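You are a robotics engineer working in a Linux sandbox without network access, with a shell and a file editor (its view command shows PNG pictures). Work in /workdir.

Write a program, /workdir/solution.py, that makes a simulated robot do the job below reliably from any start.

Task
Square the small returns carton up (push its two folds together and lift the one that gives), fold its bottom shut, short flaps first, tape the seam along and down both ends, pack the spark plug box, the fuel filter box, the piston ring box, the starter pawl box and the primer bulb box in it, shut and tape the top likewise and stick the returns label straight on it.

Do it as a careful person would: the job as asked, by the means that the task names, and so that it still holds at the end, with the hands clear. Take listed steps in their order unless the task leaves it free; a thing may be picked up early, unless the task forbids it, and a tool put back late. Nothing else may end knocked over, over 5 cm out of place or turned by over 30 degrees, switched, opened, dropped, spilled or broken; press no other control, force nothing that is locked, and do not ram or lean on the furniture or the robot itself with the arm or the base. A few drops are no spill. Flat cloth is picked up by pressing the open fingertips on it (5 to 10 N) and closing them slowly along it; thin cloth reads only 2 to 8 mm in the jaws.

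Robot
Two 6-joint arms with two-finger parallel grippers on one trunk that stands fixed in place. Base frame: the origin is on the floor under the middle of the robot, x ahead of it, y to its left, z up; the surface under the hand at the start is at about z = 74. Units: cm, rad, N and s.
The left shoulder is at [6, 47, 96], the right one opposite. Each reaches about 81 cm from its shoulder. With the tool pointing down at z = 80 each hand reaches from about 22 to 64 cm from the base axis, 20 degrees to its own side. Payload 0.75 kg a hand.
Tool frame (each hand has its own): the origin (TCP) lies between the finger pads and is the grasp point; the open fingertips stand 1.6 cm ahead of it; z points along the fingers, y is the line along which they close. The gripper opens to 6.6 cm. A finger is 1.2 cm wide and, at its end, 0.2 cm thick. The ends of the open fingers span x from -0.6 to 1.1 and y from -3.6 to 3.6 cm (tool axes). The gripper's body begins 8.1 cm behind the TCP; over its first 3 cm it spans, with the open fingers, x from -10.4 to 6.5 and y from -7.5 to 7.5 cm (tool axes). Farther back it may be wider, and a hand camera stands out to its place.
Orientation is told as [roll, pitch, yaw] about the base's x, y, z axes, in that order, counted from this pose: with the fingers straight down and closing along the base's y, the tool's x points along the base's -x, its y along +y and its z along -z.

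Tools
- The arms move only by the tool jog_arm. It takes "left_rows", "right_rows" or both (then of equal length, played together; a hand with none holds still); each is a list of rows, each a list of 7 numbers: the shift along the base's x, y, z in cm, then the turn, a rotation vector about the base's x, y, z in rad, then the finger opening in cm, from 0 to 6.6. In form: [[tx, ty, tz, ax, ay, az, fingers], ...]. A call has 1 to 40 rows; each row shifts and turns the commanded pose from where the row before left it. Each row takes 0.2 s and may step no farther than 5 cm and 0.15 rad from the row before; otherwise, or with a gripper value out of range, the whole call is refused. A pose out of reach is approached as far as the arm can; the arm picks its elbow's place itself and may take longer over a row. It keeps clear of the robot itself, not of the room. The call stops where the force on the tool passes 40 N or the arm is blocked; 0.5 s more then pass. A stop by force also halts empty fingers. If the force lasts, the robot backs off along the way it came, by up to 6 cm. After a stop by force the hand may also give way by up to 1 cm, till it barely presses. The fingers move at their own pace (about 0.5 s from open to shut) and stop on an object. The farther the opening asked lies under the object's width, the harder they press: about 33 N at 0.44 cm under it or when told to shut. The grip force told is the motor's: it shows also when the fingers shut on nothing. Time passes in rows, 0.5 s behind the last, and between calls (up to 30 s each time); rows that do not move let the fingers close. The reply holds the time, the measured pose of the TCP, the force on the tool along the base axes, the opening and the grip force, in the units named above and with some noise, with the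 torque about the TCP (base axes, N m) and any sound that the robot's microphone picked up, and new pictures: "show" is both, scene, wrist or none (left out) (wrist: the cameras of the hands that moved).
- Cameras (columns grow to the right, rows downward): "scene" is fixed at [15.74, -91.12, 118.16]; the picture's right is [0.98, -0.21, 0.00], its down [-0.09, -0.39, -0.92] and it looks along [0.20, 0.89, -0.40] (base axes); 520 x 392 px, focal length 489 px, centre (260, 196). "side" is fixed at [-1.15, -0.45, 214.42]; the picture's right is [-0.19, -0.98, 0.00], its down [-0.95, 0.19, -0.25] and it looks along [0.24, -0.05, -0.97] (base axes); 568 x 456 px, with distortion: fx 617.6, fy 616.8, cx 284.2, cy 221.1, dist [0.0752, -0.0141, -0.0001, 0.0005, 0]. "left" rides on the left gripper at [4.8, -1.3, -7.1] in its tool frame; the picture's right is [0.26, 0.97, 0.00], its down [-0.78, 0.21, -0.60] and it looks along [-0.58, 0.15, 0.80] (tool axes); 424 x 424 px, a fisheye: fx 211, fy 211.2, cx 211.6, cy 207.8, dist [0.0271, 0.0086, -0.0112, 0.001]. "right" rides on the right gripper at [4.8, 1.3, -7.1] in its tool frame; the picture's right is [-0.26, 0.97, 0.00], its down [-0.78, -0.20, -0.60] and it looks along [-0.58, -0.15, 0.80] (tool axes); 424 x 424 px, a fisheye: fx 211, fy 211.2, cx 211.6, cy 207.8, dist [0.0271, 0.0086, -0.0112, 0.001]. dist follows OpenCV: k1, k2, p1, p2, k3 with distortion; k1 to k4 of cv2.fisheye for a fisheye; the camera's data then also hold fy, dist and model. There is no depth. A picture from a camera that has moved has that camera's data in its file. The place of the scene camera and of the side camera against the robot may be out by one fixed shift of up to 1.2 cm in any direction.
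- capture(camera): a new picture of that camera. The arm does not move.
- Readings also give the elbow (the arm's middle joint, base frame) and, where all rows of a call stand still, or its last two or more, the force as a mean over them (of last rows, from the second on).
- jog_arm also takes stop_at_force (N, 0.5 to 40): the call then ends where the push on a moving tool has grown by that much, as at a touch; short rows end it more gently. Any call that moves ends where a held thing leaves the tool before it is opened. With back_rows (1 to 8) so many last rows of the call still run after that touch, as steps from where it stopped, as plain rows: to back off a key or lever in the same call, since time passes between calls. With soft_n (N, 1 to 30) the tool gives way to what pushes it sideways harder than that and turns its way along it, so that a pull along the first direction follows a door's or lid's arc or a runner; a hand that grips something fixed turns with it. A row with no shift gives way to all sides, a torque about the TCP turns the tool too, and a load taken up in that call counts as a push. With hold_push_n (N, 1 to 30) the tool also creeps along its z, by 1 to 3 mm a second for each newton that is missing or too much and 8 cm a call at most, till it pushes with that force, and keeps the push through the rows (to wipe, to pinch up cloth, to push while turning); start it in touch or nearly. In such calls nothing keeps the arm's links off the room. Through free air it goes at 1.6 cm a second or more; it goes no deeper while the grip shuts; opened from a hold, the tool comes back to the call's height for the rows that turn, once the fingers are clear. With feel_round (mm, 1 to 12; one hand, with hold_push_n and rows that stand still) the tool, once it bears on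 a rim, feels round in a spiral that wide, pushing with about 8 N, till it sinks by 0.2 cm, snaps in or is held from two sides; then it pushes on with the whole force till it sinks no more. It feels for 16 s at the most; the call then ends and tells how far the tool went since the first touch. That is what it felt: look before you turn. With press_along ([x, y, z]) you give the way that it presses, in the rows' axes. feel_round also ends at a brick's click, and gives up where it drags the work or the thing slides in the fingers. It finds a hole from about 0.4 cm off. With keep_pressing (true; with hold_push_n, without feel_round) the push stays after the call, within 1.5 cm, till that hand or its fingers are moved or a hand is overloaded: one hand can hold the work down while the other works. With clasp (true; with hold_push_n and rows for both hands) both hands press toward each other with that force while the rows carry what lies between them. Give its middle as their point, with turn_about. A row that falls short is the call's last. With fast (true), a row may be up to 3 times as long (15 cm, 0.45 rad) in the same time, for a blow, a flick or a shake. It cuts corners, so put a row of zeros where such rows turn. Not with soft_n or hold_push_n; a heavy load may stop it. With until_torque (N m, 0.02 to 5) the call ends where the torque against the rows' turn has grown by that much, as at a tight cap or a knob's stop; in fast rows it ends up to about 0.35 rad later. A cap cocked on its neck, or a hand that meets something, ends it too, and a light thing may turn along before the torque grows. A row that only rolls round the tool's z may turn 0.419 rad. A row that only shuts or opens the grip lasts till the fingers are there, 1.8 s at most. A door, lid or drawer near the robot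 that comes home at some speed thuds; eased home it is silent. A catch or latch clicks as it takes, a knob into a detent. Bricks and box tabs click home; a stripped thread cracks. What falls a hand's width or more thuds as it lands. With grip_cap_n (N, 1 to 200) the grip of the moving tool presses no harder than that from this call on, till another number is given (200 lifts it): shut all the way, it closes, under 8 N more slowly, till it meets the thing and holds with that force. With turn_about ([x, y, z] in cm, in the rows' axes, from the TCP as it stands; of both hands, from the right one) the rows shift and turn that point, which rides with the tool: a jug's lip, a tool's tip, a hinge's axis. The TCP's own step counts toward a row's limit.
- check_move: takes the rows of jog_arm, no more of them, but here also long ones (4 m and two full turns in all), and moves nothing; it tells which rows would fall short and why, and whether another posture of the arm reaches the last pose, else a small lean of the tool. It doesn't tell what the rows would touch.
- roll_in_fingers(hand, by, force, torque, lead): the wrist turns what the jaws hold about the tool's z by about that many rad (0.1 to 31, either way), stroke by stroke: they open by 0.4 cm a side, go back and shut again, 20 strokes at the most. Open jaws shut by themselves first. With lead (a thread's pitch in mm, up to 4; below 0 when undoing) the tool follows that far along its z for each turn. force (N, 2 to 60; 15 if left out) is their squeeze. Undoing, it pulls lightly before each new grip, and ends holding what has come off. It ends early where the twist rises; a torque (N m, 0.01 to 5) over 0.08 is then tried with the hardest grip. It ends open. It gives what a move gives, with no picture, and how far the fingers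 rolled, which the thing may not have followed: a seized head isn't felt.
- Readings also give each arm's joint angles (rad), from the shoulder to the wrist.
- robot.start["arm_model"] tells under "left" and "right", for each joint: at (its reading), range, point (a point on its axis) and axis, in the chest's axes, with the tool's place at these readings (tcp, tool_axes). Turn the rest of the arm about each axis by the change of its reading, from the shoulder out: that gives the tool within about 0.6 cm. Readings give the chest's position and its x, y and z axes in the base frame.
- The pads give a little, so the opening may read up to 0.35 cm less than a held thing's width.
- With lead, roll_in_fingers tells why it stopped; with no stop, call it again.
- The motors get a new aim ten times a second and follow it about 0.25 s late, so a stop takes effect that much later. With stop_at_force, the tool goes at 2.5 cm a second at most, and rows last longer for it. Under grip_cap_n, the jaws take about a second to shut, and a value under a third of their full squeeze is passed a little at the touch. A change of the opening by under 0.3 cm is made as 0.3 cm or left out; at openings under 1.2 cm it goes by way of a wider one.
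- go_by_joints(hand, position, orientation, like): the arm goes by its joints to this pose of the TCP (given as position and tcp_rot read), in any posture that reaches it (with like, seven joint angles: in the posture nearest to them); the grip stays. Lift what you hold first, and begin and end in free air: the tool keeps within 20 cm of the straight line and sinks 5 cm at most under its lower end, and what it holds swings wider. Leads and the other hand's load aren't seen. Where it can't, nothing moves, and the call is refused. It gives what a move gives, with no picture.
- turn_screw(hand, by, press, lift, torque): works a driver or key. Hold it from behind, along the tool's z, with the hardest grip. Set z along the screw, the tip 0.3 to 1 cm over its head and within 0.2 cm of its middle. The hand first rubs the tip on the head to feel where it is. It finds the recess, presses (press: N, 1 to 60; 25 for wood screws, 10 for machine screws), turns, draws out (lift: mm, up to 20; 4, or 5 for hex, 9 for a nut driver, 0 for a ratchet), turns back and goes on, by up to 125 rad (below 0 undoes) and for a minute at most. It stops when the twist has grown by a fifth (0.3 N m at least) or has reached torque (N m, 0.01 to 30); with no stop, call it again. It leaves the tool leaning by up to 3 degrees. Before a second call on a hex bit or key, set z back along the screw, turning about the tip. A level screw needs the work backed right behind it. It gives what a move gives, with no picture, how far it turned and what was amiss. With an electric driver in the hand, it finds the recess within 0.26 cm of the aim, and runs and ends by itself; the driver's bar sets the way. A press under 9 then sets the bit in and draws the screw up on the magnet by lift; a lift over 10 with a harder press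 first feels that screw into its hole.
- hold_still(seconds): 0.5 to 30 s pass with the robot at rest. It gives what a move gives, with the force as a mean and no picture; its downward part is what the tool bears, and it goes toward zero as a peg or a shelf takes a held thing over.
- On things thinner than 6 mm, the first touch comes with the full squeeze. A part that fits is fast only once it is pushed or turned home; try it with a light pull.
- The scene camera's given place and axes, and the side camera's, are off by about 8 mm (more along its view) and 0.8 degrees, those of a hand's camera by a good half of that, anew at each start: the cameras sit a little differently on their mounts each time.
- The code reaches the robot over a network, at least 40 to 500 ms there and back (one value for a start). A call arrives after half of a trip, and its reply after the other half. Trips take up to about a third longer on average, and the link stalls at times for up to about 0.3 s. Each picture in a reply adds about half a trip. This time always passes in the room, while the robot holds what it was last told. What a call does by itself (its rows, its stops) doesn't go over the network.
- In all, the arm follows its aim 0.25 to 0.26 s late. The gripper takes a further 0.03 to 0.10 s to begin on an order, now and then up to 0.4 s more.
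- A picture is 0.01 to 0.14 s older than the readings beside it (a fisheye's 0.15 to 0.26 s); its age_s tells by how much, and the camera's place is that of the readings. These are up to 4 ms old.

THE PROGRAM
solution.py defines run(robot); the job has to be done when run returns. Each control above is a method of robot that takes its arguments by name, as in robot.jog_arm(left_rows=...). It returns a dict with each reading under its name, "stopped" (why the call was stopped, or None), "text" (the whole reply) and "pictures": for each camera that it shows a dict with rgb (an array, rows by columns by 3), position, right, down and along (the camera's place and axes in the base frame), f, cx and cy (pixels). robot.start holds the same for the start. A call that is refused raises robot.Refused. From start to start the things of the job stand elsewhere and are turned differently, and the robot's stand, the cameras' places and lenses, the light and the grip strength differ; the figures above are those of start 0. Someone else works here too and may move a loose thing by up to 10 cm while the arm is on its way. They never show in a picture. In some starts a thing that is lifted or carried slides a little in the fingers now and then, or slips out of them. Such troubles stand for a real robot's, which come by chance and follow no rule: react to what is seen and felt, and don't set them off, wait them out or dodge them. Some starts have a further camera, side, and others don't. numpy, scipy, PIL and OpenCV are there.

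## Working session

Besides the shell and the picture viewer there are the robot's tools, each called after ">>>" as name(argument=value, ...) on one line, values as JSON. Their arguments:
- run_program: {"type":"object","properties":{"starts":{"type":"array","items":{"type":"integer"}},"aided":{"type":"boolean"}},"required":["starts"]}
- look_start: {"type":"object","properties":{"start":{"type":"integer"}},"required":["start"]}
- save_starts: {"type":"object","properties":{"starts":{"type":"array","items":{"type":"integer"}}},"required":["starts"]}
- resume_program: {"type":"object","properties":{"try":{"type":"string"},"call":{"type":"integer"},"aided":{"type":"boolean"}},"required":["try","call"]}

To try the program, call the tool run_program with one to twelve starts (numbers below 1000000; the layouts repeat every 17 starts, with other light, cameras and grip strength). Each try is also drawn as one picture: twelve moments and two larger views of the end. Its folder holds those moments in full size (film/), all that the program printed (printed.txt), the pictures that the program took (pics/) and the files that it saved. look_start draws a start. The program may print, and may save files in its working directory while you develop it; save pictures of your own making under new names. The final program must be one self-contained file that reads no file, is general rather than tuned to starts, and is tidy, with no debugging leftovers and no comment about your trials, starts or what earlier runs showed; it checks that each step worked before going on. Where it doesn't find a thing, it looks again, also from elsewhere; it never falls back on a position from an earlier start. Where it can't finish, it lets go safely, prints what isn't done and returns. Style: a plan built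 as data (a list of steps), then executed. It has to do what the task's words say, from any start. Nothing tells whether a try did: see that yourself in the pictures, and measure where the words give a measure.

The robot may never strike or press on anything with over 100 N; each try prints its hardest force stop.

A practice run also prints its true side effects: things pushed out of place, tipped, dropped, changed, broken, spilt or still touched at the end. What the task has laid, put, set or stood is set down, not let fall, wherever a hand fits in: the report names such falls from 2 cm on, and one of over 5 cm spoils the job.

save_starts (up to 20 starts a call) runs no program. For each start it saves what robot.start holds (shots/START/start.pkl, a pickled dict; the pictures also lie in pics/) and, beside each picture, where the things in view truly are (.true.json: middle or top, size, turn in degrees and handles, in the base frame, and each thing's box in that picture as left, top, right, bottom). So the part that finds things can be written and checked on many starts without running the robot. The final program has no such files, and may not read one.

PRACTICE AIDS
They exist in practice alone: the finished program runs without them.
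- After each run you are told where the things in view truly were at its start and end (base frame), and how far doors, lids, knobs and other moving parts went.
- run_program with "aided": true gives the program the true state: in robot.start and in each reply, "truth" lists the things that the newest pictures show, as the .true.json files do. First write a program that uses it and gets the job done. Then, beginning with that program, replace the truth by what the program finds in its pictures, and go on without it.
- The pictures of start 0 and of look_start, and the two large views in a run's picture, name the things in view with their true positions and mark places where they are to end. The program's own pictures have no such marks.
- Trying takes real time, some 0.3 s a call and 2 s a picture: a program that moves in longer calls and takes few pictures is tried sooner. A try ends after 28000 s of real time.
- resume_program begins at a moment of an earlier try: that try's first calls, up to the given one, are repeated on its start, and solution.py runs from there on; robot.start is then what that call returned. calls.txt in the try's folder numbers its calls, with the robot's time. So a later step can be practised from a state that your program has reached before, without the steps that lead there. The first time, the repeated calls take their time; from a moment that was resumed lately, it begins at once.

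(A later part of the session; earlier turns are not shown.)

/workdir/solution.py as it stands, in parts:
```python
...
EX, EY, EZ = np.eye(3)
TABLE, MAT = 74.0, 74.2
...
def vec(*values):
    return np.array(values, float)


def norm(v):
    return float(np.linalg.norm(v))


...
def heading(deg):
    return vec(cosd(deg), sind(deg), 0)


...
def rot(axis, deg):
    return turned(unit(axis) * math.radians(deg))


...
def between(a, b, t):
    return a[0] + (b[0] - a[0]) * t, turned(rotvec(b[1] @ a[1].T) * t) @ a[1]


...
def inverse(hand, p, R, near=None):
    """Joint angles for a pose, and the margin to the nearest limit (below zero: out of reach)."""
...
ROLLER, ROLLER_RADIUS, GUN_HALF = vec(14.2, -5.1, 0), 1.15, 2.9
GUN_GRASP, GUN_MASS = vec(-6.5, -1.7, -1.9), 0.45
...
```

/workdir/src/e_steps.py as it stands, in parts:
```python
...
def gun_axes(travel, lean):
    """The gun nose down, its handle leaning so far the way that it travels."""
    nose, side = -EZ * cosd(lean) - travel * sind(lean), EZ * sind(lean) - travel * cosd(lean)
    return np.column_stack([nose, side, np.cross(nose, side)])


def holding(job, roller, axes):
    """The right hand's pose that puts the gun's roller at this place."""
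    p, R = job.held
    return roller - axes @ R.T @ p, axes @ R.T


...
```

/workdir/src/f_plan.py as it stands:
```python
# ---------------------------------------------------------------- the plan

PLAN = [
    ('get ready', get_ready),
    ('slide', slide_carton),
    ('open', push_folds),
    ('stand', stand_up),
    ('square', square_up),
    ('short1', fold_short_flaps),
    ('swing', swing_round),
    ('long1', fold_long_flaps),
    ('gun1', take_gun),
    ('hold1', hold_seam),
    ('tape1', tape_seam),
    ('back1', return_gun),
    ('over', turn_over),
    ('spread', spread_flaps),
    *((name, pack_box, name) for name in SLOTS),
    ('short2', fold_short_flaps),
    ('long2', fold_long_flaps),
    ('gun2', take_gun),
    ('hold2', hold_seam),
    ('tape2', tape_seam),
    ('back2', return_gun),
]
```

```bash
cd /workdir && cat src/e_steps.py
```

```text
# ---------------------------------------------------------------- squaring the carton up

PARK = {hand: (vec(27, -30 * SIDE[hand], 103), tool(leaning(heading(35 * SIDE[hand]), 15), x=-heading(35 * SIDE[hand]))) for hand in HANDS}
STANDING = MAT + HINGE['long'] + FLAP  # the height of the carton's middle when it stands on its open flaps
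UPRIGHT = MAT + RIM  # and when it stands on its shut bottom
UPSIDE_DOWN = np.column_stack([EY, EX, -EZ])


class Job:
    """What the robot knows."""

    def __init__(self, robot):
        self.hands = Hands(robot)
        self.eyes = Eyes(self.hands)
        self.carton = None
        self.gun_home = None
        self.held = None

    def place(self):
        """Where on the mat the carton is worked on, and which way its seam runs there: between the board and the table's edge."""
        far = np.interp(self.eyes.mat[0], (36.5, 48.5), (0, 1))
        return vec(35.5 + 5.5 * far, -3.5 + 1.5 * far, 0), 130 + 8 * far

    def look(self):
        self.carton = self.eyes.carton(self.carton)
        return self.carton

    def park(self, *hands):
        self.hands.swing(**{hand: PARK[hand] for hand in hands or HANDS})


def get_ready(job):
    job.eyes.calibrate()
    job.carton = job.eyes.flat_carton()


def slide_carton(job):
    """Both hands press on the flat carton and slide it to the middle of the mat."""
    H, mat = job.hands, job.eyes.mat
    goal = vec(mat[0] - np.interp(mat[0], (36, 48), (0.5, 3)), mat[1] - 1, 0)

    def on_top(p, yaw, height):
        n = heading(yaw)
        return {h: (vec(*(p - SIDE[h] * 11 * n)[:2], MAT + 1 + height), tool(leaning(SIDE[h] * n, 25), x=-SIDE[h] * n), OPEN) for h in HANDS}

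    for attempt in range(4):
        c = job.carton
        yaw = azimuth(c.seam)
        if norm((c.p - goal)[:2]) < 1.5 + 0.3 * attempt and abs(yaw - 90) < 4 + attempt:
            return
        H.swing(**on_top(c.p, yaw, 8))
        H.move(**on_top(c.p, yaw, 1))
        H.move(**on_top(c.p, yaw, -0.5 - 0.2 * attempt), step=0.6, wait=2)
        H.move(**on_top(goal, 90, -0.5 - 0.2 * attempt), step=0.7, turn=0.03, wait=1)
        H.move(**on_top(goal, 90, 8))
        job.look()
    raise Failed('the flat carton does not slide')


def on_short_wall(c, hand, along_wall, lean, press):
    """Open fingertips on a short wall, so far from its front edge, with the tool leaning toward its back edge."""
    middle, out, along, _ = c.wall(hand)
    x = out * sind(lean) - along * cosd(lean)
    return middle + out * (BOARD - press) + along * (along_wall - SHORT / 2) + 0.6 * x, tool(-out * cosd(lean) - along * sind(lean), x=x), OPEN


def askew(c, leans=(4, 4), press=0.3):
    """The hold in which the two hands work the walls against each other."""
    return {'left': on_short_wall(c, 'left', 3.5, leans[0], press), 'right': on_short_wall(c, 'right', 12.5, leans[1], press)}


def push_folds(job):
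    """The left fingertips stop one fold while the right ones push and lift the other, till the carton lies open."""
    H, c = job.hands, job.carton
    n = c.seam
    fold, axes = vec(*(c.p + (LONG + SHORT) / 2 * n)[:2], MAT), np.column_stack([n, EZ, np.cross(n, EZ)])

    def at_folds(angle, shift, radius, gap, lift=0.0):
        left = tool(leaning(-n, np.interp(angle, (15, 50), (26, 35))), x=n)
        right = tool(leaning(n, np.interp(angle, (2, 30, 50), (35, 45, 60))), x=-n)
        wall, out = EZ * sind(angle) - n * cosd(angle), -n * sind(angle) - EZ * cosd(angle)
        edge = fold - (LONG + shift) * n + BOARD * EZ + radius * wall + np.interp(angle, (20, 50), (0, BOARD)) * out
        return {'left': (fold + n * (gap - shift + 0.6 * left[:, 0] @ n) + EZ * (lift - 0.25 - 0.6 * left[2, 0]), left, OPEN),
                'right': (edge + 0.6 * right[:, 0] + EZ * lift, right, OPEN)}

    def lying(angle, shift):
        return Carton(fold - n * (shift + LONG / 2) + BOARD * EZ + SHORT / 2 * (EZ * sind(angle) - n * cosd(angle)), axes, angle)

    def on_walls(angle, shift, left_at, right_at, left_tilt, right_tilt, press=0.2):
        k = lying(angle, shift)
        return {'left': on_short_wall(k, 'left', left_at, angle - left_tilt, press),
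                'right': on_short_wall(k, 'right', right_at, 180 - angle - right_tilt, press)}

    H.move(**at_folds(2, 0, 16, 1, 5))
    H.settle(**at_folds(2, 0, 16, 1, 1.2))
    H.move(**at_folds(2, 0, 16, 1), step=0.5)
    H.move(**at_folds(2, 0, 14.4, -0.5), step=0.4, wait=1)
    H.follow([at_folds(*row) for row in ((8, 0, 14.3, -0.5), (15, 0.2, 14.2, -0.5), (25, 0.8, 14.2, -0.3), (40, 2.5, 14.5, -0.2),
                                         (50, 4, 14.7, -0.2))], step=0.8, wait=1)
    job.carton = lying(50, 4)
    if job.look().angle < 30:
        raise Failed('the fold does not lift')
    H.follow([on_walls(*row) for row in ((50, 4, 1, 14.8, 38, 60), (50, 4, 3.5, 14.8, 42, 62), (65, 5.5, 3.5, 14.8, 50, 70),
                                         (80, 7, 3.5, 14.8, 55, 85), (90, 8, 3.5, 12.5, 60, 85), (100, 8, 3.5, 12.5, 64, 76, 0.3))], step=0.8, wait=1)
    job.carton = lying(100, 8)
    if job.look().angle < 75:
        raise Failed('the carton does not open')
    job.carton = lying(100, 8)


def standing(middle, angle, tip=90):
    """The carton with its short walls facing the two hands, tipped so far from lying to standing bottom up."""
    return Carton(middle, rot(EY, tip - 90) @ rot(EZ, 90 - angle) @ UPSIDE_DOWN, angle)


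def stand_up(job):
    """Lifts the open carton between the hands and stands it on its top flaps."""
    H, c = job.hands, job.carton
    spot = vec(job.place()[0][0] + 1, 0, STANDING + 0.1)
    high = spot + 5 * EZ
    H.follow([askew(Carton(c.p + 3 * EZ, c.R, 100), (36, 4)), askew(standing(high, 100, 0))], step=1.0, turn=0.06, wait=1)
    H.follow([askew(standing(high, 100, tip)) for tip in range(15, 91, 15)] + [askew(standing(spot, 100))], step=1.0, turn=0.08, wait=1)
    H.move(**askew(standing(spot, 100), press=-5), step=0.8)
    H.shift(**{hand: -3 * SIDE[hand] * EY + 16 * EZ for hand in HANDS})
    job.park()
    job.carton = standing(spot, 70)
    job.look()


def astride_folds(c, off):
    """The open fingers astride the two upright folds, with one fingertip on each of a fold's walls."""
    poses, width = {}, 5.2
    for hand in HANDS:
        middle, out, short, _ = c.wall(hand)
        long, short = SIDE[hand] * c.seam, -SIDE[hand] * short
        fold = middle - short * SHORT / 2 - (long + short) * BOARD / sind(c.angle)
        most = azimuth(shoulder(hand) - fold) - 7 if hand == 'left' else 133
        way = SIDE[hand] * heading(np.clip(azimuth(c.seam) + c.angle / 2 + np.interp(c.angle, (60, 135), (0, -9)), 100, most))
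        R = tool(leaning(way, 72), x=EZ)
        a, b = np.linalg.lstsq(np.column_stack([long, -short]), R[:, 1] * (width + 0.1), rcond=None)[0]
        poses[hand] = *within_reach(hand, fold + (abs(a) * long + abs(b) * short) / 2 - (off + 0.2) * way + 2.0 * EZ, R), width
    return poses


def square_up(job):
    """Pushes the two folds together well past square and holds them, so that the carton springs back to square."""
    H, spot = job.hands, vec(job.place()[0][0] + 1, 0, STANDING)

    def skewed(angle, share=1.0):
        seam = 106 - azimuth(vec(LONG + SHORT * cosd(angle), SHORT * sind(angle), 0))
        seam = azimuth(c.seam) + (seam - azimuth(c.seam)) * share
        return Carton(c.p + (spot - c.p) * share, rot(EZ, seam - 90) @ UPSIDE_DOWN, angle)

    for press in (0.4, 0.8, 1.2):
        c = job.carton
        H.swing(**{hand: (*within_reach(hand, p + 3 * EZ - 4 * SIDE[hand] * EY, R), grip) for hand, (p, R, grip) in astride_folds(c, 5).items()})
        H.settle(**astride_folds(c, 5), tolerance=0.4)
        H.move(**astride_folds(c, 0), step=1.2)
        H.follow([astride_folds(skewed(c.angle + (135 - c.angle) * t, min(1, 1.6 * t)), -press) for t in np.linspace(0.1, 1, 10)], step=0.8, wait=1)
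        job.look()
        H.call('hold_still', seconds=30)
        H.follow([astride_folds(skewed(angle), 0) for angle in (125, 115, 105, 95, 88)] + [astride_folds(skewed(88), 5)], step=0.8)
        H.shift(**{hand: 5 * EZ - 5 * SIDE[hand] * EY - 2 * EX for hand in HANDS})
        job.park()
        job.carton = skewed(95)
        if job.look().angle > 84:
            return
    raise Failed('the carton does not stay square')


# ---------------------------------------------------------------- carrying the carton

def clasp(c, lean, press, pitch=0.0):
    """Fingertips one above the other on each short wall, the tools swung by lean from square to them and pitched down."""
    poses = {}
    for hand in HANDS:
        middle, out, along, _ = c.wall(hand)
        R = rot(c.R[:, 2], -c.up * lean) @ tool(-out, x=-along)
        R = rot(np.cross(EZ, R[:, 2]), pitch) @ R if pitch else R
        poses[hand] = middle + out * (BOARD - press + 0.6 * abs(R[:, 0] @ out) + 1.75 * abs(R[:, 1] @ out)) + 2.0 * c.R[:, 2], R, 3.5
    return poses


def posed(c, middle, seam, roll=0.0):
    """The carton moved to this middle, with its seam turned this way and rolled so far about it."""
    moved = copy.deepcopy(c)
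    moved.p, moved.R = middle, rot(heading(seam), roll) @ rot(EZ, seam - azimuth(c.seam)) @ c.R
    return moved


def lean_for(seam):
    return 0.8 * (seam - 90)


def take_carton(job):
    H, c = job.hands, job.carton
    lean = lean_for(azimuth(c.seam))
    H.swing(**{hand: (p + 14 * EZ + 3 * c.wall(hand)[1], R, grip) for hand, (p, R, grip) in clasp(c, lean, -2.5).items()})
    H.settle(**clasp(c, lean, -2.5))
    H.move(**clasp(c, lean, 0.6), step=0.6, wait=1)


def leave_carton(job, c, pitch=0.0):
    H, lean = job.hands, lean_for(azimuth(c.seam))
    H.move(**clasp(c, lean, -1.5, pitch), step=0.7)
    H.shift(**{hand: 6 * c.wall(hand)[1] - 4 * H[hand].aim[1][:, 2] + 14 * EZ for hand in HANDS})
    job.park()
    job.carton = c


def swing_round(job):
    """Carries the standing carton to the place where both hands and the tape gun reach all of it."""
    c, (spot, seam) = job.carton, job.place()
    spot, start = spot + STANDING * EZ, azimuth(c.seam)
    take_carton(job)
    path = [posed(c, c.p + (spot - c.p) * t + EZ, start + (seam - start) * t) for t in np.linspace(0, 1, 7)] + [posed(c, spot, seam)]
    job.hands.follow([clasp(k, lean_for(azimuth(k.seam)), 0.6) for k in path], step=1.0, turn=0.05, wait=1)
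    leave_carton(job, path[-1])
    job.look()


def turn_over(job):
    """Lifts the carton, rolls it over about its seam and sets it down on its taped bottom."""
    H, c, (spot, seam) = job.hands, job.carton, job.place()
    start, high = azimuth(c.seam), vec(spot[0], 0, STANDING + 4.5)
    take_carton(job)
    path = [posed(c, c.p + 1.5 * EZ + (high - c.p - 1.5 * EZ) * t, start + (90 - start) * t) for t in np.linspace(0, 1, 6)]
    path += [posed(c, high, 90, roll) for roll in range(15, 181, 15)]
    low = spot + (UPRIGHT + 3.5) * EZ
    path += [posed(c, high + (low - high) * t, 90 + (seam - 90) * t, 180) for t in np.linspace(0.2, 1, 5)]
    down = posed(c, spot + (UPRIGHT - 0.1) * EZ, seam, 180)
    H.follow([clasp(k, lean_for(azimuth(k.seam)), 0.6) for k in path] + [clasp(down, lean_for(seam), 0.6, 14)], step=1.0, turn=0.07, wait=1)
    leave_carton(job, down, 14)
    job.look()


# ---------------------------------------------------------------- the flaps

def fold_short_flaps(job):
    """Folds both short flaps well past shut and holds them there, so that they stay shut."""
    H = job.hands

    def on_flaps(angle, off=0.0):
        poses = {}
        for hand in HANDS:
            (hinge, way, normal), (_, out, along, _) = c.flap(hand, c.up, angle), c.wall(hand)
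            away = along * np.sign(along @ c.across)
            R = tool(leaning(-out, np.interp(angle, (0, 60, 90, 150), (35, 22, 22, 2))) + 0.15 * away, x=-away)
            poses[hand] = *within_reach(hand, hinge + way * 3.7 + normal * (0.35 + off) + away * 1.5, R), 0
        return poses

    for goal in (155, 160, 165):
        c = job.carton
        start = min(c.flaps[hand, c.up] for hand in HANDS)
        H.swing(**{hand: (*within_reach(hand, p + 7 * EZ, R), 0) for hand, (p, R, _) in on_flaps(start, 2.5).items()})
        H.settle(**on_flaps(start, 2.5))
        H.follow([on_flaps(angle) for angle in np.linspace(start, goal, 16)], step=1.0, wait=1)
        H.call('hold_still', seconds=30)
        H.follow([on_flaps(angle) for angle in np.linspace(goal, 60, 6)], step=1.5)
        H.move(**{hand: within_reach(hand, H[hand].aim[0] + 8 * EZ, H[hand].aim[1]) for hand in HANDS})
        job.park()
        c.flaps.update({(hand, c.up): 90 for hand in HANDS})
        c = job.look()
        if min(c.flaps[hand, c.up] for hand in HANDS) > 87:
            return
    raise Failed('the short flaps do not stay shut')


def on_long_flaps(c, angle, off, tilt, inside=False):
    """Shut fingers on the outside, or the inside, of both long flaps."""
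    poses = {}
    for hand in HANDS:
        wall = c.long_wall(hand)
        (hinge, way, normal), out = c.flap(wall, c.up, angle), c.wall(wall)[1]
        R = tool(leaning(-out, tilt), x=-out if inside else out)
        side = -1 if inside else 1
        poses[hand] = *within_reach(hand, hinge + way * 5.2 + side * normal * (BOARD / 2 + off + 0.6 * abs(R[:, 0] @ normal)), R), 0
    return poses


def fold_long_flaps(job):
    """Folds both long flaps down on the short ones; they spring back about half way."""
    H = job.hands
    for goal in (92, 97, 102):
        c = job.carton
        walls = [c.long_wall(hand) for hand in HANDS]
        start = min(c.flaps[wall, c.up] for wall in walls)
        tilt = lambda angle: np.interp(angle, (-30, 0, 90), (62, 48, 40))
        H.swing(**{hand: (*within_reach(hand, p + 6 * EZ, R), 0) for hand, (p, R, _) in on_long_flaps(c, start, 4, tilt(start)).items()})
        H.settle(**on_long_flaps(c, start, 1.5, tilt(start)))
        H.follow([on_long_flaps(c, angle, 0, tilt(angle)) for angle in np.linspace(start, goal, 12)], step=1.0, wait=1)
        H.call('hold_still', seconds=30)
        H.follow([on_long_flaps(c, angle, 0, tilt(angle)) for angle in np.linspace(goal, 25, 5)], step=1.5)
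        H.move(**{hand: within_reach(hand, H[hand].aim[0] + 6 * EZ, H[hand].aim[1]) for hand in HANDS})
        job.park()
        c.flaps.update({(wall, c.up): 52 for wall in walls})
        c = job.look()
        if min(c.flaps[wall, c.up] for wall in walls) > 42:
            return
    raise Failed('the long flaps do not fold')


def spread_flaps(job):
    """Bends the long top flaps outward, to make room for a hand in the carton."""
    H, c = job.hands, job.carton
    H.swing(**{hand: (*within_reach(hand, p + 6 * EZ, R), 0) for hand, (p, R, _) in on_long_flaps(c, 0, 1.5, 22, True).items()})
    H.settle(**on_long_flaps(c, 0, 1.5, 22, True))
    H.follow([on_long_flaps(c, angle, 0, 22, True) for angle in np.linspace(0, -60, 7)], step=1.0, wait=1)
    H.follow([on_long_flaps(c, angle, 0.5, 22, True) for angle in (-35, -10)], step=1.5)
    H.move(**{hand: within_reach(hand, H[hand].aim[0] + 8 * EZ, H[hand].aim[1]) for hand in HANDS})
    job.park()
    c.flaps.update({(c.long_wall(hand), 1): -28 for hand in HANDS})
    job.look()


# ---------------------------------------------------------------- taping

def gun_axes(travel, lean):
    """The gun nose down, its handle leaning so far the way that it travels."""
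    nose, side = -EZ * cosd(lean) - travel * sind(lean), EZ * sind(lean) - travel * cosd(lean)
    return np.column_stack([nose, side, np.cross(nose, side)])


def holding(job, roller, axes):
    """The right hand's pose that puts the gun's roller at this place."""
    p, R = job.held
    return roller - axes @ R.T @ p, axes @ R.T


def rearing(job, share):
    """The gun on its way from lying at its place to standing on its nose, which rests on the table all the while."""
    p, G = job.gun_home
    rim = p + G @ (ROLLER - GUN_HALF * EZ)
    G = between((rim, G), (rim, gun_axes(heading(165), 40)), share)[1]
    return holding(job, vec(rim[0], rim[1], TABLE + ROLLER_RADIUS * norm(G[:2, 2])) + GUN_HALF * G[:, 2], G)


def gun_aloft(job):
    p, G = job.gun_home
    nose = p + G @ ROLLER
    return holding(job, vec(min(nose[0] - 8, 58), nose[1] + 2, 84), gun_axes(heading(150), 5))


def turn_wrist(job):
    """Changes to the wrist's other posture, high up where the forearm is level and the gun can stay upright."""
    H = job.hands
    H.move(right=holding(job, vec(57, -14, 101), gun_axes(heading(131), 0)), step=2.5, turn=0.08, wait=1)
    q = H['right'].q
    H.by_joints('right', vec(*q[:3], wrap(q[3] + math.pi, math.tau), -q[4], wrap(q[5] + math.pi, math.tau)))
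    H.settle(right=(), tolerance=0.3)


def take_gun(job):
    """Takes the gun by its handle, with the hand's camera toward its nose, and rears it up on its nose to lift it."""
    H = job.hands
    p, G = job.eyes.gun()
    at = p + G @ GUN_GRASP
    while not -2.93 < inverse('right', at, G * vec(1, -1, -1))[0][5] - H['right'].offset[5] < 0:
        G = rot(EZ, -2) @ G
    job.gun_home, R = (at - G @ GUN_GRASP, G), G * vec(1, -1, -1)
    H.swing(right=(at + 14 * EZ, R, 5.0))
    H.settle(right=(at + 5 * EZ,))
    H.settle(right=(at,), step=1.5)
    H.move(right=(at, R, 0), wait=4)
    job.held = R.T @ G @ (ROLLER - GUN_GRASP), R.T @ G
    H['right'].load = GUN_MASS / 2, job.held[0] * 0.45
    H.move(right=[rearing(job, share) for share in np.linspace(0.1, 1, 10)], step=1.5, turn=0.06, wait=1)
    H['right'].load = GUN_MASS, job.held[0] * 0.45
    H.move(right=gun_aloft(job), step=2, turn=0.06)
    turn_wrist(job)
    job.held = job.eyes.held_gun(job.held)


def return_gun(job):
    H = job.hands
    turn_wrist(job)
    job.held = job.eyes.held_gun(job.held)
    H.settle(right=gun_aloft(job), step=2.5, turn=0.08, tolerance=0.3)
    p, R = rearing(job, 1)
    H.move(right=(p + 2 * EZ, R), step=2, turn=0.06)
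    H.move(right=(p, R), step=0.6)
    H['right'].load = GUN_MASS / 2, job.held[0] * 0.45
    H.move(right=[rearing(job, share) for share in np.linspace(0.9, 0, 10)], step=1.5, turn=0.06, wait=1)
    H['right'].load = EMPTY
    H.move(right=(None, None, 5.0), wait=3)
    H.shift(right=14 * EZ)
    job.park('right')


def hold_seam(job):
    """The left fingertips press both long flaps shut, toward the seam's near end."""
    H, c = job.hands, job.carton
    R = tool(leaning(-c.seam, 35), x=c.seam)
    at = c.top + 7 * c.seam + 0.25 * EZ
    H.swing(left=(at + 9 * EZ, R, OPEN))
    H.settle(left=(at + 6.5 * EZ,))
    H.move(left=(at - 2.2 * EZ,), step=0.8, wait=1)


def hold_beside_seam(job):
    """The left hand makes way for the gun, and presses the carton down on the far flap."""
    H, c = job.hands, job.carton
    at, R = within_reach('left', c.top + 5.5 * c.across + 0.4 * EZ, tool(leaning(-c.across, 45), x=c.across))
    H.shift(left=5 * EZ, step=0.8)
    H.move(left=[(H['left'].aim[0] + 12 * c.across,), within_reach('left', at + 3 * EZ + 3 * c.across, R), (at + 1.5 * EZ, R)])
    H.move(left=(at - 2.3 * EZ,), step=0.8, wait=1)


class Roller:
    """Steers the gun's roller in the seam's plane: s along the seam from its middle, h above the carton's top."""

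    def __init__(self, job):
        self.job, self.hands, self.top, self.seam = job, job.hands, job.carton.top, job.carton.seam
        self.snug = job.hands['right'].opening

    def pose(self, s, h, lean):
        return holding(self.job, self.top + s * self.seam + h * EZ, gun_axes(self.seam, lean))

    def where(self):
        p, R = self.hands['right'].pose
        d = p + R @ self.job.held[0] - self.top
        return vec(d @ self.seam, d[2])

    def go(self, *points, step=0.5):
        self.hands.move(right=[self.pose(*point) for point in points], step=step, turn=0.05, wait=1)
        return self.where()

    def press(self, face, way, lean, bend):
        """Presses the roller on a face until the arm gives way by so many cm; tells the aim that does it."""
        depth = bend - 0.4
        for _ in range(5):
            aim = face + depth * way
            missing = bend - (aim - self.go((*aim, lean))) @ way
            if abs(missing) < 0.15 or depth > bend + 2 or self.hands['right'].opening > self.snug + 0.04:
                break
            depth += missing
        return aim


def tape_seam(job):
    """Rolls the tape up the far end, along the seam and down the near end, and cuts it off."""
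    H, roller = job.hands, Roller(job)
    end, r = LONG / 2 + BOARD, ROLLER_RADIUS
    H.move(right=[roller.pose(-end - 7, 8, -15), roller.pose(-end - 6, 0, -40)], step=2, turn=0.06)
    H.settle(right=roller.pose(-end - 3, -4.4, -56), step=1.5, turn=0.06, tolerance=0.3)
    s, h = roller.press(vec(-end - r, -4.4), vec(1, 0), -56, 1.3)
    at = roller.go((s, h + 2.4, -60))
    h += 2.4
    while at[1] < 0.3 and h < 3:
        h += min(1.5, 0.7 - at[1])
        at = roller.go((s, h, -60))
    roller.go((-end, 2.6, -40), (-end + 0.9, 2.4, -12))
    s, h = roller.press(vec(-end + 0.9, r), vec(0, -1), -12, 2.0)
    roller.go((-6, h, -4), (-2, h, 0))
    hold_beside_seam(job)
    roller.go((4, h, 15))
    roller.go((9.5, h, 30))
    roller.go((10.5, h, 35), (end + r, -0.6, 48))
    roller.go((end + r + 0.5, -0.6, 76))
    s, h = roller.press(vec(end + r, -0.6), vec(-1, 0), 76, 1.6)
    roller.go((s, -2.7, 73))
    roller.go((s, -5, 70))
    roller.go((end + r + 0.5, -5, 65), (end + r + 3, -3, 50), (end + r + 4, 4, 35), (4, 9, 20), step=1.5)
    H.shift(left=5 * EZ, step=1.0)
    H.shift(left=10 * job.carton.across + 5 * EZ + vec(-8, 6, 0))
    job.park('left')


# ---------------------------------------------------------------- packing

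TILT = 24  # of the tool about its closing line while it packs, so that its cameras clear the carton
# For each box: the hand that packs it, and its place along the seam and away from that hand's long wall.
SLOTS = {'piston ring box': ('right', -5.3, 4.2), 'starter pawl box': ('right', 5.0, 3.8), 'primer bulb box': ('right', 0.0, 4.7),
         'fuel filter box': ('left', -3.3, 3.2), 'spark plug box': ('left', 1.3, 2.5)}


def pack_box(job, name):
    H, c = job.hands, job.carton
    hand, s, t = SLOTS[name]
    p, axes, size = job.eyes.box(name)
    depth = min(1.9, size[2] - 0.55)
    far = SIDE[hand] * c.across
    options = []
    for way in (axes[:, 0], -axes[:, 0]):
        R = tool(leaning(way, TILT), x=-way)
        at = p + (size[2] / 2 - depth) * EZ + way * max(0, 4.2 - t) * 0.7
        options.append((min(inverse(hand, at, R)[1], 0.3) - abs(wrap(azimuth(way) - azimuth(far))) / 2000, at, R, way))
    _, at, R, way = max(options, key=lambda option: option[0])
    wide = min(OPEN, size[1] + 2.0)
    H.swing(**{hand: (*within_reach(hand, at + 10 * EZ, R), wide)})
    H.settle(**{hand: (at + 3.5 * EZ, R)})
    H.settle(**{hand: (at, R)}, step=1.2)
    H.move(**{hand: (at, R, 0)}, wait=4)
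    inside = R.T @ (p - at)
    H.move(**{hand: within_reach(hand, at + 20 * EZ, R)})
    roll = rot(np.cross(c.seam, EZ), 3.3 * s)
    R = roll @ tool(leaning(far, TILT), x=-far)
    rest = vec(*c.p[:2], MAT + 2 * BOARD + size[2] / 2 + abs(sind(3.3 * s)) * size[1] / 2 + 0.3) + s * c.seam + t * far
    at = rest - R @ inside
    H.swing(**{hand: within_reach(hand, at - 21 * R[:, 2], R)})
    H.settle(**{hand: within_reach(hand, at - 12 * R[:, 2], R)})
    H.move(**{hand: (at, R)}, step=1.2, wait=1)
    H.move(**{hand: (at, R, min(OPEN, size[1] + 0.9))}, wait=3)
    H.move(**{hand: [within_reach(hand, at - k * R[:, 2], R) for k in (6, 12, 21)]}, step=2)
    job.park(hand)
    job.look()
```

```bash
cd /workdir && cat mock.py mk.sh mont.py zoom.py dev/base.py dev/vt.py dev/matfit.py
```

```text
"""kinematic dry run of solution.py:  python mock.py [state-key-prefix]"""
import sys,pickle,glob,numpy as np,os
from scipy.spatial.transform import Rotation as Rot
import solution as S
S.MOCK=True; S.Log.loud=len(sys.argv)>2
class R:
    class Refused(Exception): pass
    def __init__(s):
        s.start=pickle.load(open('shots/0/start.pkl','rb')); s.t=0
        s.q={h:np.delete(np.array(s.start[h+'_joint angles']),2) for h in S.HANDS}; s.g={h:6.6 for h in S.HANDS}
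        if len(sys.argv)>1 and sys.argv[1]!='-':
            f=max((f for f in glob.glob('state/*.pkl') if pickle.load(open(f,'rb'))[1]==sys.argv[1]),key=os.path.getmtime)
            j=S.unpack(pickle.load(open(f,'rb'))[0]); s.t=float(f[6:14])
            for h in S.HANDS: s.q[h]=j.hands[h].q-j.hands[h].offset; s.g[h]=j.hands[h].grip
            s.start={**s.start,**s.reply()}
        s.c=None
    def reply(s):
        r=dict(time=s.t,stopped=None,text='',pictures={})
        for h in S.HANDS:
            p,M=S.forward(h,s.q[h])
            r.update({h+'_position':p-M@S.TIP,h+'_tcp_rot':Rot.from_matrix(M@S.DOWN).as_euler('xyz'),h+'_joint angles':np.insert(s.q[h],2,0),h+'_contact_force':[0,0,0],h+'_opening':s.g[h],h+'_gripper_force':0,h+'_moment':[0,0,0]})
        return r
    def jog_arm(s,**k):
        A=S.Log.hands
        if s.c is None: s.c={h:S.inverse(h,*S.Log.sent0[h],s.q[h])[0] for h in S.HANDS}
        for h in S.HANDS:
            for row in k.get(h+'_rows',[]):
                assert np.linalg.norm(row[:3])<=5 and np.linalg.norm(row[3:6])<=0.15 and 0<=row[6]<=6.6,row
                p,M=S.forward(h,s.c[h]); M2=Rot.from_rotvec(row[3:6]).as_matrix()@M
                s.c[h]=S.inverse(h,p-M@S.TIP+row[:3]+M2@S.TIP,M2,s.c[h])[0]; s.g[h]=row[6]
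                m=S.weight_moments(h,s.q[h],A[h].load); b=0.92*(S.FRICTION+S.LOADED*abs(m)); z=s.c[h]+S.SAG*m; s.q[h]=np.clip(s.q[h],z-b,z+b)
        s.t+=0.5+0.2*len(k.get('left_rows',k.get('right_rows'))); return s.reply()
    def go_by_joints(s,hand,position,orientation,like):
        s.c[hand]=np.delete(np.array(like),2); s.q[hand]=s.c[hand].copy(); return s.reply()
    def capture(s,camera): return dict(time=s.t,pictures={camera:s.start.get('pictures',{}).get(camera)},text='',stopped=None)
    def check_move(s,**k): return dict(text='',stopped=None)
    def hold_still(s,seconds): s.t+=seconds; return s.reply()
S.run(R())
#!/bin/bash
cat src/a_geometry.py src/b_arms.py src/c_carton.py "$@" dev/aid.py > solution.py
import sys,cv2,numpy as np,glob,os
# usage: mont.py run scale cols item...   item = name[:x0,y0,x1,y1]; name like 006_scene or glob; -> view/a.png
run,sc,cols=sys.argv[1],float(sys.argv[2]),int(sys.argv[3])
d=glob.glob(f'/workdir/runs/{int(run):03d}_*')[0]
ims=[]
for it in sys.argv[4:]:
    crop=None;sl=None
    if ':' in it: it,c=it.split(':'); crop=list(map(int,c.split(',')))
    if '@' in it: it,sl=it.split('@')
    fs=sorted(glob.glob(it+'.png' if it.startswith('/') else f'{d}/{it}.png' if '/' in it else f'{d}/pics/{it}.png'))
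    if sl: fs=eval('fs['+sl.replace('~',':')+']'); fs=[fs] if isinstance(fs,str) else fs
    if not fs: print('missing',it)
    for f in fs:
        im=cv2.imread(f)
        if crop: im=im[crop[1]:crop[3],crop[0]:crop[2]]
        im=cv2.resize(im,None,fx=sc,fy=sc,interpolation=cv2.INTER_CUBIC if sc>1 else cv2.INTER_AREA)
        cv2.putText(im,f.split('/')[-1][:-4],(3,14),0,0.5,(0,255,255),1)
        ims.append(im)
H=max(i.shape[0] for i in ims);W=max(i.shape[1] for i in ims)
rows=(len(ims)+cols-1)//cols
M=np.zeros((H*rows,W*min(cols,len(ims)),3),np.uint8)
for k,i in enumerate(ims): M[k//cols*H:k//cols*H+i.shape[0],k%cols*W:k%cols*W+i.shape[1]]=i
cv2.imwrite('/workdir/view/a.png',M); print(M.shape)
import cv2,glob,numpy as np,sys
# zoom.py run n scale scene-crop side-crop
d=glob.glob(f'runs/{int(sys.argv[1]):03d}_*')[0]; n=int(sys.argv[2]); sc=float(sys.argv[3]); rows=[]
for it in sys.argv[4:]:
    cam,c=it.split(':'); x0,y0,x1,y1=map(int,c.split(','))
    rows.append(np.hstack([cv2.resize(cv2.imread(f)[y0:y1,x0:x1],None,fx=sc,fy=sc,interpolation=cv2.INTER_CUBIC) for f in sorted(glob.glob(f'{d}/pics/*{cam}.png'))[-n:]]))
W=max(r.shape[1] for r in rows); m=np.vstack([np.pad(r,((0,0),(0,W-r.shape[1]),(0,0))) for r in rows])
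cv2.imwrite('view/a.png',(255*(m/255.)**0.7).astype(np.uint8)); print(m.shape)
import math
import numpy as np
import cv2
from scipy.spatial.transform import Rotation as Rot

TABLE = 74.0
R0 = np.diag([-1.0, 1.0, -1.0])
EX, EY, EZ = np.eye(3)


def vec(*a):
    return np.array(a, float)


def unit(v):
    v = np.asarray(v, float)
    return v / np.linalg.norm(v)


def rot(axis, deg):
    return Rot.from_rotvec(unit(axis) * math.radians(deg)).as_matrix()


def rotvec(R):
    return Rot.from_matrix(R).as_rotvec()


def frame(z, y=None, x=None):
    """Tool axes with the fingers along z, closing as nearly as possible along y (or with x given)."""
    z = unit(z)
    if y is None:
        y = np.cross(z, x)
    y = unit(np.asarray(y, float) - z * np.dot(y, z))
    return np.column_stack([np.cross(y, z), y, z])


class Cam:
    def __init__(self, pic):
        self.rgb = pic.get('rgb')
        self.p = np.array(pic['position'], float)
        R = np.column_stack([pic['right'], pic['down'], pic['along']]).astype(float)
        u, _, vt = np.linalg.svd(R)
        self.R = u @ vt
        self.f = vec(pic['f'], pic.get('fy', pic['f']))
        self.c = vec(pic['cx'], pic['cy'])
        self.model = pic.get('model', 'pinhole')
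        self.dist = np.array(pic.get('dist', [0] * 5), float)

    def project(self, P):
        P = np.asarray(P, float)
        q = (P - self.p) @ self.R
        x, y, z = q[..., 0], q[..., 1], q[..., 2]
        k = self.dist
        if self.model == 'fisheye':
            r = np.hypot(x, y) + 1e-9
            t = np.arctan2(r, z)
            t2 = t * t
            s = t * (1 + t2 * (k[0] + t2 * (k[1] + t2 * (k[2] + t2 * k[3])))) / r
            s = np.where(t < 1.4, s, 1e3)
            u, v = x * s, y * s
        else:
            z = np.maximum(z, 1e-3)
            x, y = x / z, y / z
            r2 = np.minimum(x * x + y * y, 2.0)
            s = 1 + r2 * (k[0] + r2 * (k[1] + r2 * k[4]))
            u = x * s + 2 * k[2] * x * y + k[3] * (r2 + 2 * x * x)
            v = y * s + k[2] * (r2 + 2 * y * y) + 2 * k[3] * x * y
        return np.stack([u, v], -1) * self.f + self.c

    def rays(self, px):
        m = (np.asarray(px, float) - self.c) / self.f
        k = self.dist
        if self.model == 'fisheye':
            d = np.linalg.norm(m, axis=-1) + 1e-9
            t = d.copy()
            for _ in range(8):
                t2 = t * t
                t = d / (1 + t2 * (k[0] + t2 * (k[1] + t2 * (k[2] + t2 * k[3]))))
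            q = np.concatenate([m * (np.sin(t) / d)[..., None], np.cos(t)[..., None]], -1)
        else:
            n = m.copy()
            for _ in range(8):
                x, y = n[..., 0], n[..., 1]
                r2 = x * x + y * y
                s = 1 + r2 * (k[0] + r2 * (k[1] + r2 * k[4]))
                dx = 2 * k[2] * x * y + k[3] * (r2 + 2 * x * x)
                dy = k[2] * (r2 + 2 * y * y) + 2 * k[3] * x * y
                n = (m - np.stack([dx, dy], -1)) / s[..., None]
            q = np.concatenate([n, np.ones(n.shape[:-1] + (1,))], -1)
            q /= np.linalg.norm(q, axis=-1, keepdims=True)
        return q @ self.R.T

    def on_plane(self, px, z):
        d = self.rays(px)
        return self.p + d * ((z - self.p[2]) / d[..., 2])[..., None]


def sind(a):
    return math.sin(math.radians(a))


def cosd(a):
    return math.cos(math.radians(a))


def hdir(a):
    return vec(cosd(a), sind(a), 0)
import sys,json; sys.path.insert(0,'/workdir/dev')
from base import *
def cam(path):
    j=json.load(open(path+'.json')); j['rgb']=cv2.imread(path+'.png')[...,::-1]
    return Cam(j)
def rect(c,o,u,v,w,h,s,grid=None):
    """picture of plane o+a*u+b*v, a right in 0..w, b down in 0..h"""
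    a,b=np.meshgrid(np.arange(int(w*s))/s,np.arange(int(h*s))/s)
    P=np.asarray(o,float)+a[...,None]*np.asarray(u,float)+b[...,None]*np.asarray(v,float)
    px=c.project(P).astype(np.float32)
    im=cv2.remap(np.ascontiguousarray(c.rgb[...,::-1]),px[...,0],px[...,1],cv2.INTER_CUBIC)
    if grid:
        for i in range(0,int(w)+1,grid):
            for j in range(0,int(h)+1,grid): cv2.circle(im,(int(i*s),int(j*s)),1,(255,255,0),-1)
    return im
import sys,glob,copy,time; sys.path.insert(0,'/workdir/dev')
from vt import *
from scipy.optimize import least_squares, minimize
def sample(img,px):
    px=px.astype(np.float32); sh=px.shape[:-1]; px=px.reshape(-1,1,2)
    out=[cv2.remap(img,px[i:i+30000,:,0],px[i:i+30000,:,1],cv2.INTER_LINEAR,borderValue=0) for i in range(0,len(px),30000)]
    return np.concatenate(out).reshape(sh+img.shape[2:])
def moved(c,x):
    d=copy.copy(c); d.R=Rot.from_rotvec(x[:3]).as_matrix()@c.R; d.p=c.p+x[3:6]; return d
def classes(c):
    im=cv2.GaussianBlur(c.rgb.astype(np.float32),(0,0),0.8)
    r,g,b=im[...,0],im[...,1],im[...,2]
    gr=(g-r)/(g+r+10)
    green=((gr>0.07)&(g>40)&(g>b*0.95)).astype(np.float32)
    warm=((gr<-0.02)&(r>90)).astype(np.float32)
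    return green,warm,gr
def coarse(c,mat,covered):
    green,warm,gr=classes(c)
    X,Y=np.meshgrid(np.arange(-19.25,20,1.5),np.arange(-24.75,25,1.5))
    P=np.stack([X.ravel()+mat[0],Y.ravel()+mat[1],np.full(X.size,74.2)],1)
    ins=(abs(X.ravel())<16)&(abs(Y.ravel())<21)&~covered(P)
    sgn=np.where(ins,1.0,-1.0)
    x=np.zeros(6); sc=vec(.07,.07,.07,1,1,1)
    for s in (10,5,2.5,1.2):
        I=cv2.GaussianBlur(green-warm*0.5,(0,0),s)
        f=lambda u: -np.sum(sgn*sample(I,moved(c,u*sc).project(P)))+3*u@u
        u=minimize(f,x/sc,method='Powell',options=dict(xtol=0.02,ftol=1e-3)).x; x=u*sc
    return x
def mat_marks(mat):
    P,T,K=[],[],[]
    for ax,(h,w) in enumerate(((16,21),(21,16))):
        for o in np.arange(-h,h+.1,2.0)+0:
            for t in np.arange(-w+2,w-1.9,2.0)+ (1 if True else 0):
                if t>w-2: continue
                p=np.zeros(3); p[ax]=o; p[1-ax]=t; n=np.zeros(3); n[ax]=1
                P.append(p+vec(*mat,74.2)); T.append(n*(np.sign(o) or 1)); K.append(abs(o)>h-.1)
    return np.array(P),np.array(T),np.array(K)
def fine(c,x,mat,covered,dbg=False):
    green,warm,gr=classes(c); lum=c.rgb.astype(np.float32)[...,:2].mean(2)
    P,N,K=mat_marks(mat); A=np.cross(EZ,N)
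    gin=cv2.erode(cv2.morphologyEx(green,cv2.MORPH_CLOSE,np.ones((3,3))),np.ones((3,3)))
    for it,reach in enumerate((1.5,0.9,0.6,0.5)):
        d=moved(c,x); s=np.linspace(-reach,reach,21)
        G=P[:,None,None]+s[None,:,None,None]*N[:,None,None]+vec(-.45,-.15,.15,.45)[None,None,:,None]*A[:,None,None]
        px=d.project(G)
        L=sample(lum,px).mean(2); Gr=sample(gr,px).mean(2); ok=sample(gin,px).min((1,2))>0.9
        W=sample(warm,px).mean(2); Gm=sample(green,px).mean(2)
        ridge=L-L.mean(1,keepdims=True); step=-np.gradient(Gr,axis=1)
        step=np.gradient(L,axis=1)
        resp=np.where(K[:,None],step,ridge)
        j=resp[:,1:-1].argmax(1)+1; i=np.arange(len(P))
        a,b,e=resp[i,j-1],resp[i,j],resp[i,j+1]
        off=s[j]+(s[1]-s[0])*np.clip(0.5*(a-e)/(a-2*b+e-1e-9),-1,1)
        good=np.where(K,(Gm[:,0]>.8)&(W[:,-1]>.8)&~covered(P+N*1.5)&~covered(P-N*1.5),ok&(b>3)&(it>0))
        Q=P+off[:,None]*N; q=d.project(Q); t=d.project(Q+0.1*A)-q; n=np.stack([-t[:,1],t[:,0]],1); n/=np.linalg.norm(n,axis=1,keepdims=True)+1e-9
        g=good
        res=lambda x: np.r_[np.sum((moved(c,x).project(P[g])-q[g])*n[g],1)/0.4,x/vec(.1,.1,.1,1.5,1.5,1.5)]
        r=least_squares(res,x,loss='soft_l1',x_scale=vec(.01,.01,.01,.3,.3,.3)); x=r.x
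    C=np.linalg.inv(r.jac.T@r.jac)
    return x,(g&K).sum(),(g&~K).sum(),np.median(abs(r.fun[:-6]))*0.4,np.sqrt(np.diag(C)),C
if __name__=='__main__':
    mat=vec(41.3,0.6)
    def covered(P):
        q=P-vec(44.33,-4.3,0); a=q@hdir(-5.7); n=q@hdir(84.3)
        return (abs(a)<12.7)&(abs(n)<18.7)
    fs=[f[:-4] for f in sorted(glob.glob('runs/008_start0/pics/0[123]*_*.png')) if f.split('/')[-1][:3]>='013']
    ims=[];out={}
    for f in fs:
        c=cam(f); t=time.time()
        x=coarse(c,mat,covered); x,ne,ng,med,sd,C=fine(c,x,mat,covered)
        out[f]=(x,C,ne,ng,med)
        print(f[-9:],np.degrees(x[:3]).round(1),x[3:].round(1),ne,ng,'%.2f'%med,np.degrees(sd[:3]).round(1),sd[3:].round(1),'%.1f'%(time.time()-t))
        im=rect(moved(c,x),vec(62,32,74.2),-EY,-EX,62,46,5)
        cv2.rectangle(im,(int((32-mat[1]-21)*5),int((62-mat[0]-16)*5)),(int((32-mat[1]+21)*5),int((62-mat[0]+16)*5)),(0,0,255),1)
        cv2.putText(im,f.split('/')[-1],(3,14),0,0.5,(0,255,255),1); ims.append(im)
    ims+= [ims[0]*0]*2
    cv2.imwrite('view/a.png',np.vstack([np.hstack(ims[i:i+6]) for i in range(0,30,6)]))
    import pickle; pickle.dump(out,open('view/fit8.pkl','wb'))
```

View /workdir/start0/pics/000_scene.png

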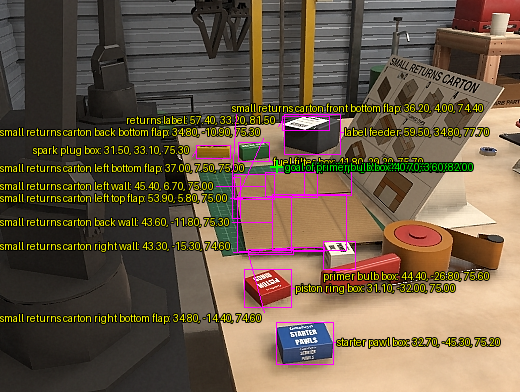

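View /workdir/start0/pics/000_side.png

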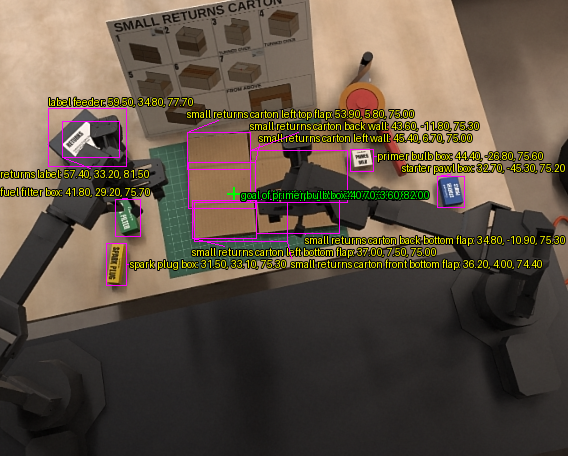

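```bash
cd /workdir && ./mk.sh dev/truth_eyes.py src/e_steps.py src/f_plan.py && cat > t22.py <<'E'
import solution as S, numpy as np
from solution import *
np.set_printoptions(precision=2,suppress=True,linewidth=200)
class J: pass
for matx,maty in ((36.5,-2),(36.5,7),(42,0.7),(48.5,-2),(48.5,7)):
  for hd,lean in ((165,40),(150,40),(135,40),(180,40)):
    p,G=vec(matx+11.3,maty-31.8,76.9),rot(EZ,10)
    at=p+G@GUN_GRASP; n=0
    while not -2.93<inverse('right',at,G*vec(1,-1,-1))[0][5]<0: G=rot(EZ,-2)@G; n+=2
    j=J(); j.gun_home,R=(at-G@GUN_GRASP,G),G*vec(1,-1,-1)
    j.held=R.T@G@(ROLLER-GUN_GRASP),R.T@G
    p=j.gun_home[0]; rim=p+G@(ROLLER-GUN_HALF*EZ); q=None; Q=[]
    for sh in np.linspace(0,1,11):
        g=between((rim,G),(rim,gun_axes(heading(hd),lean)),sh)[1]
        pose=holding(j,vec(rim[0],rim[1],TABLE+ROLLER_RADIUS*norm(g[:2,2]))+GUN_HALF*g[:,2],g)
        q,m=inverse('right',*pose); Q.append(q[3:])
    Q=np.array(Q); print(matx,maty,'skew',n,hd,'roll',Q[::2,0],'pitch',Q[::2,1],'spin',Q[::2,2])
E
python t22.py
```

```text
36.5 -2 skew 6 165 roll [0.   0.45 0.78 1.05 1.31 1.57] pitch [0.66 0.84 1.05 1.25 1.42 1.57] spin [-2.93  3.12  3.03  3.03  3.07  3.13]
36.5 -2 skew 6 150 roll [0.   0.5  0.9  1.25 1.57 1.89] pitch [0.66 0.76 0.9  1.06 1.22 1.38] spin [-2.93  3.12  3.    2.95  2.94  2.97]
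36.5 -2 skew 6 135 roll [0.   0.55 1.06 1.52 1.92 2.3 ] pitch [0.66 0.68 0.76 0.88 1.05 1.23] spin [-2.93  3.12  2.93  2.81  2.77  2.8 ]
36.5 -2 skew 6 180 roll [0.   0.4  0.67 0.9  1.13 1.37] pitch [0.66 0.92 1.19 1.44 1.64 1.79] spin [-2.93  3.12  3.05  3.08 -3.13 -3.01]
36.5 7 skew 0 165 roll [0.   0.46 0.84 1.18 1.49 1.79] pitch [0.73 0.83 0.96 1.11 1.25 1.4 ] spin [-2.82 -3.02  3.14  3.08  3.06  3.08]
36.5 7 skew 0 150 roll [0.   0.49 0.97 1.4  1.8  2.17] pitch [0.73 0.75 0.81 0.91 1.06 1.23] spin [-2.82 -3.01  3.1   2.98  2.91  2.9 ]
36.5 7 skew 0 135 roll [0.   0.53 1.13 1.71 2.2  2.63] pitch [0.73 0.66 0.65 0.73 0.9  1.1 ] spin [-2.82 -3.    3.03  2.81  2.69  2.69]
36.5 7 skew 0 180 roll [0.   0.42 0.74 1.01 1.27 1.53] pitch [0.73 0.91 1.11 1.31 1.48 1.62] spin [-2.82 -3.04 -3.13 -3.14 -3.1  -3.04]
42 0.7 skew 6 165 roll [0.   0.41 0.75 1.05 1.34 1.63] pitch [0.79 0.95 1.11 1.26 1.39 1.5 ] spin [-2.9  -3.06 -3.12 -3.12 -3.08 -3.03]
42 0.7 skew 6 150 roll [0.   0.45 0.85 1.22 1.58 1.93] pitch [0.79 0.86 0.95 1.06 1.17 1.29] spin [-2.9  -3.05 -3.14  3.09  3.07  3.07]
42 0.7 skew 6 135 roll [0.   0.48 0.97 1.46 1.91 2.33] pitch [0.79 0.78 0.79 0.86 0.97 1.12] spin [-2.9  -3.04  3.1   2.97  2.89  2.87]
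42 0.7 skew 6 180 roll [0.   0.37 0.66 0.92 1.18 1.45] pitch [0.79 1.02 1.27 1.48 1.64 1.75] spin [-2.9  -3.08 -3.11 -3.07 -2.97 -2.86]
48.5 -2 skew 10 165 roll [0.   0.37 0.69 0.99 1.29 1.59] pitch [0.93 1.11 1.27 1.4  1.49 1.54] spin [-2.93 -3.01 -3.01 -2.95 -2.88 -2.81]
48.5 -2 skew 10 150 roll [0.   0.4  0.76 1.12 1.47 1.82] pitch [0.93 1.02 1.1  1.17 1.22 1.29] spin [-2.93 -2.99 -3.02 -3.02 -3.02 -3.02]
48.5 -2 skew 10 135 roll [0.   0.42 0.85 1.29 1.73 2.17] pitch [0.93 0.93 0.93 0.94 0.99 1.07] spin [-2.93 -2.97 -3.03 -3.1   3.1   3.05]
48.5 -2 skew 10 180 roll [0.   0.34 0.62 0.9  1.2  1.51] pitch [0.93 1.19 1.44 1.65 1.79 1.83] spin [-2.93 -3.03 -3.01 -2.89 -2.71 -2.5 ]
48.5 7 skew 0 165 roll [0.   0.37 0.71 1.05 1.38 1.72] pitch [1.01 1.12 1.22 1.28 1.31 1.34] spin [-2.93 -2.97 -2.95 -2.91 -2.88 -2.87]
48.5 7 skew 0 150 roll [0.   0.39 0.78 1.18 1.6  2.02] pitch [1.01 1.03 1.04 1.04 1.05 1.1 ] spin [-2.93 -2.94 -2.95 -2.99 -3.04 -3.09]
48.5 7 skew 0 135 roll [0.   0.41 0.86 1.36 1.91 2.43] pitch [1.01 0.94 0.86 0.81 0.82 0.9 ] spin [-2.93 -2.92 -2.97 -3.08  3.05  2.94]
48.5 7 skew 0 180 roll [0.   0.35 0.65 0.95 1.25 1.55] pitch [1.01 1.21 1.4  1.54 1.61 1.62] spin [-2.93 -2.99 -2.94 -2.84 -2.72 -2.62]
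```

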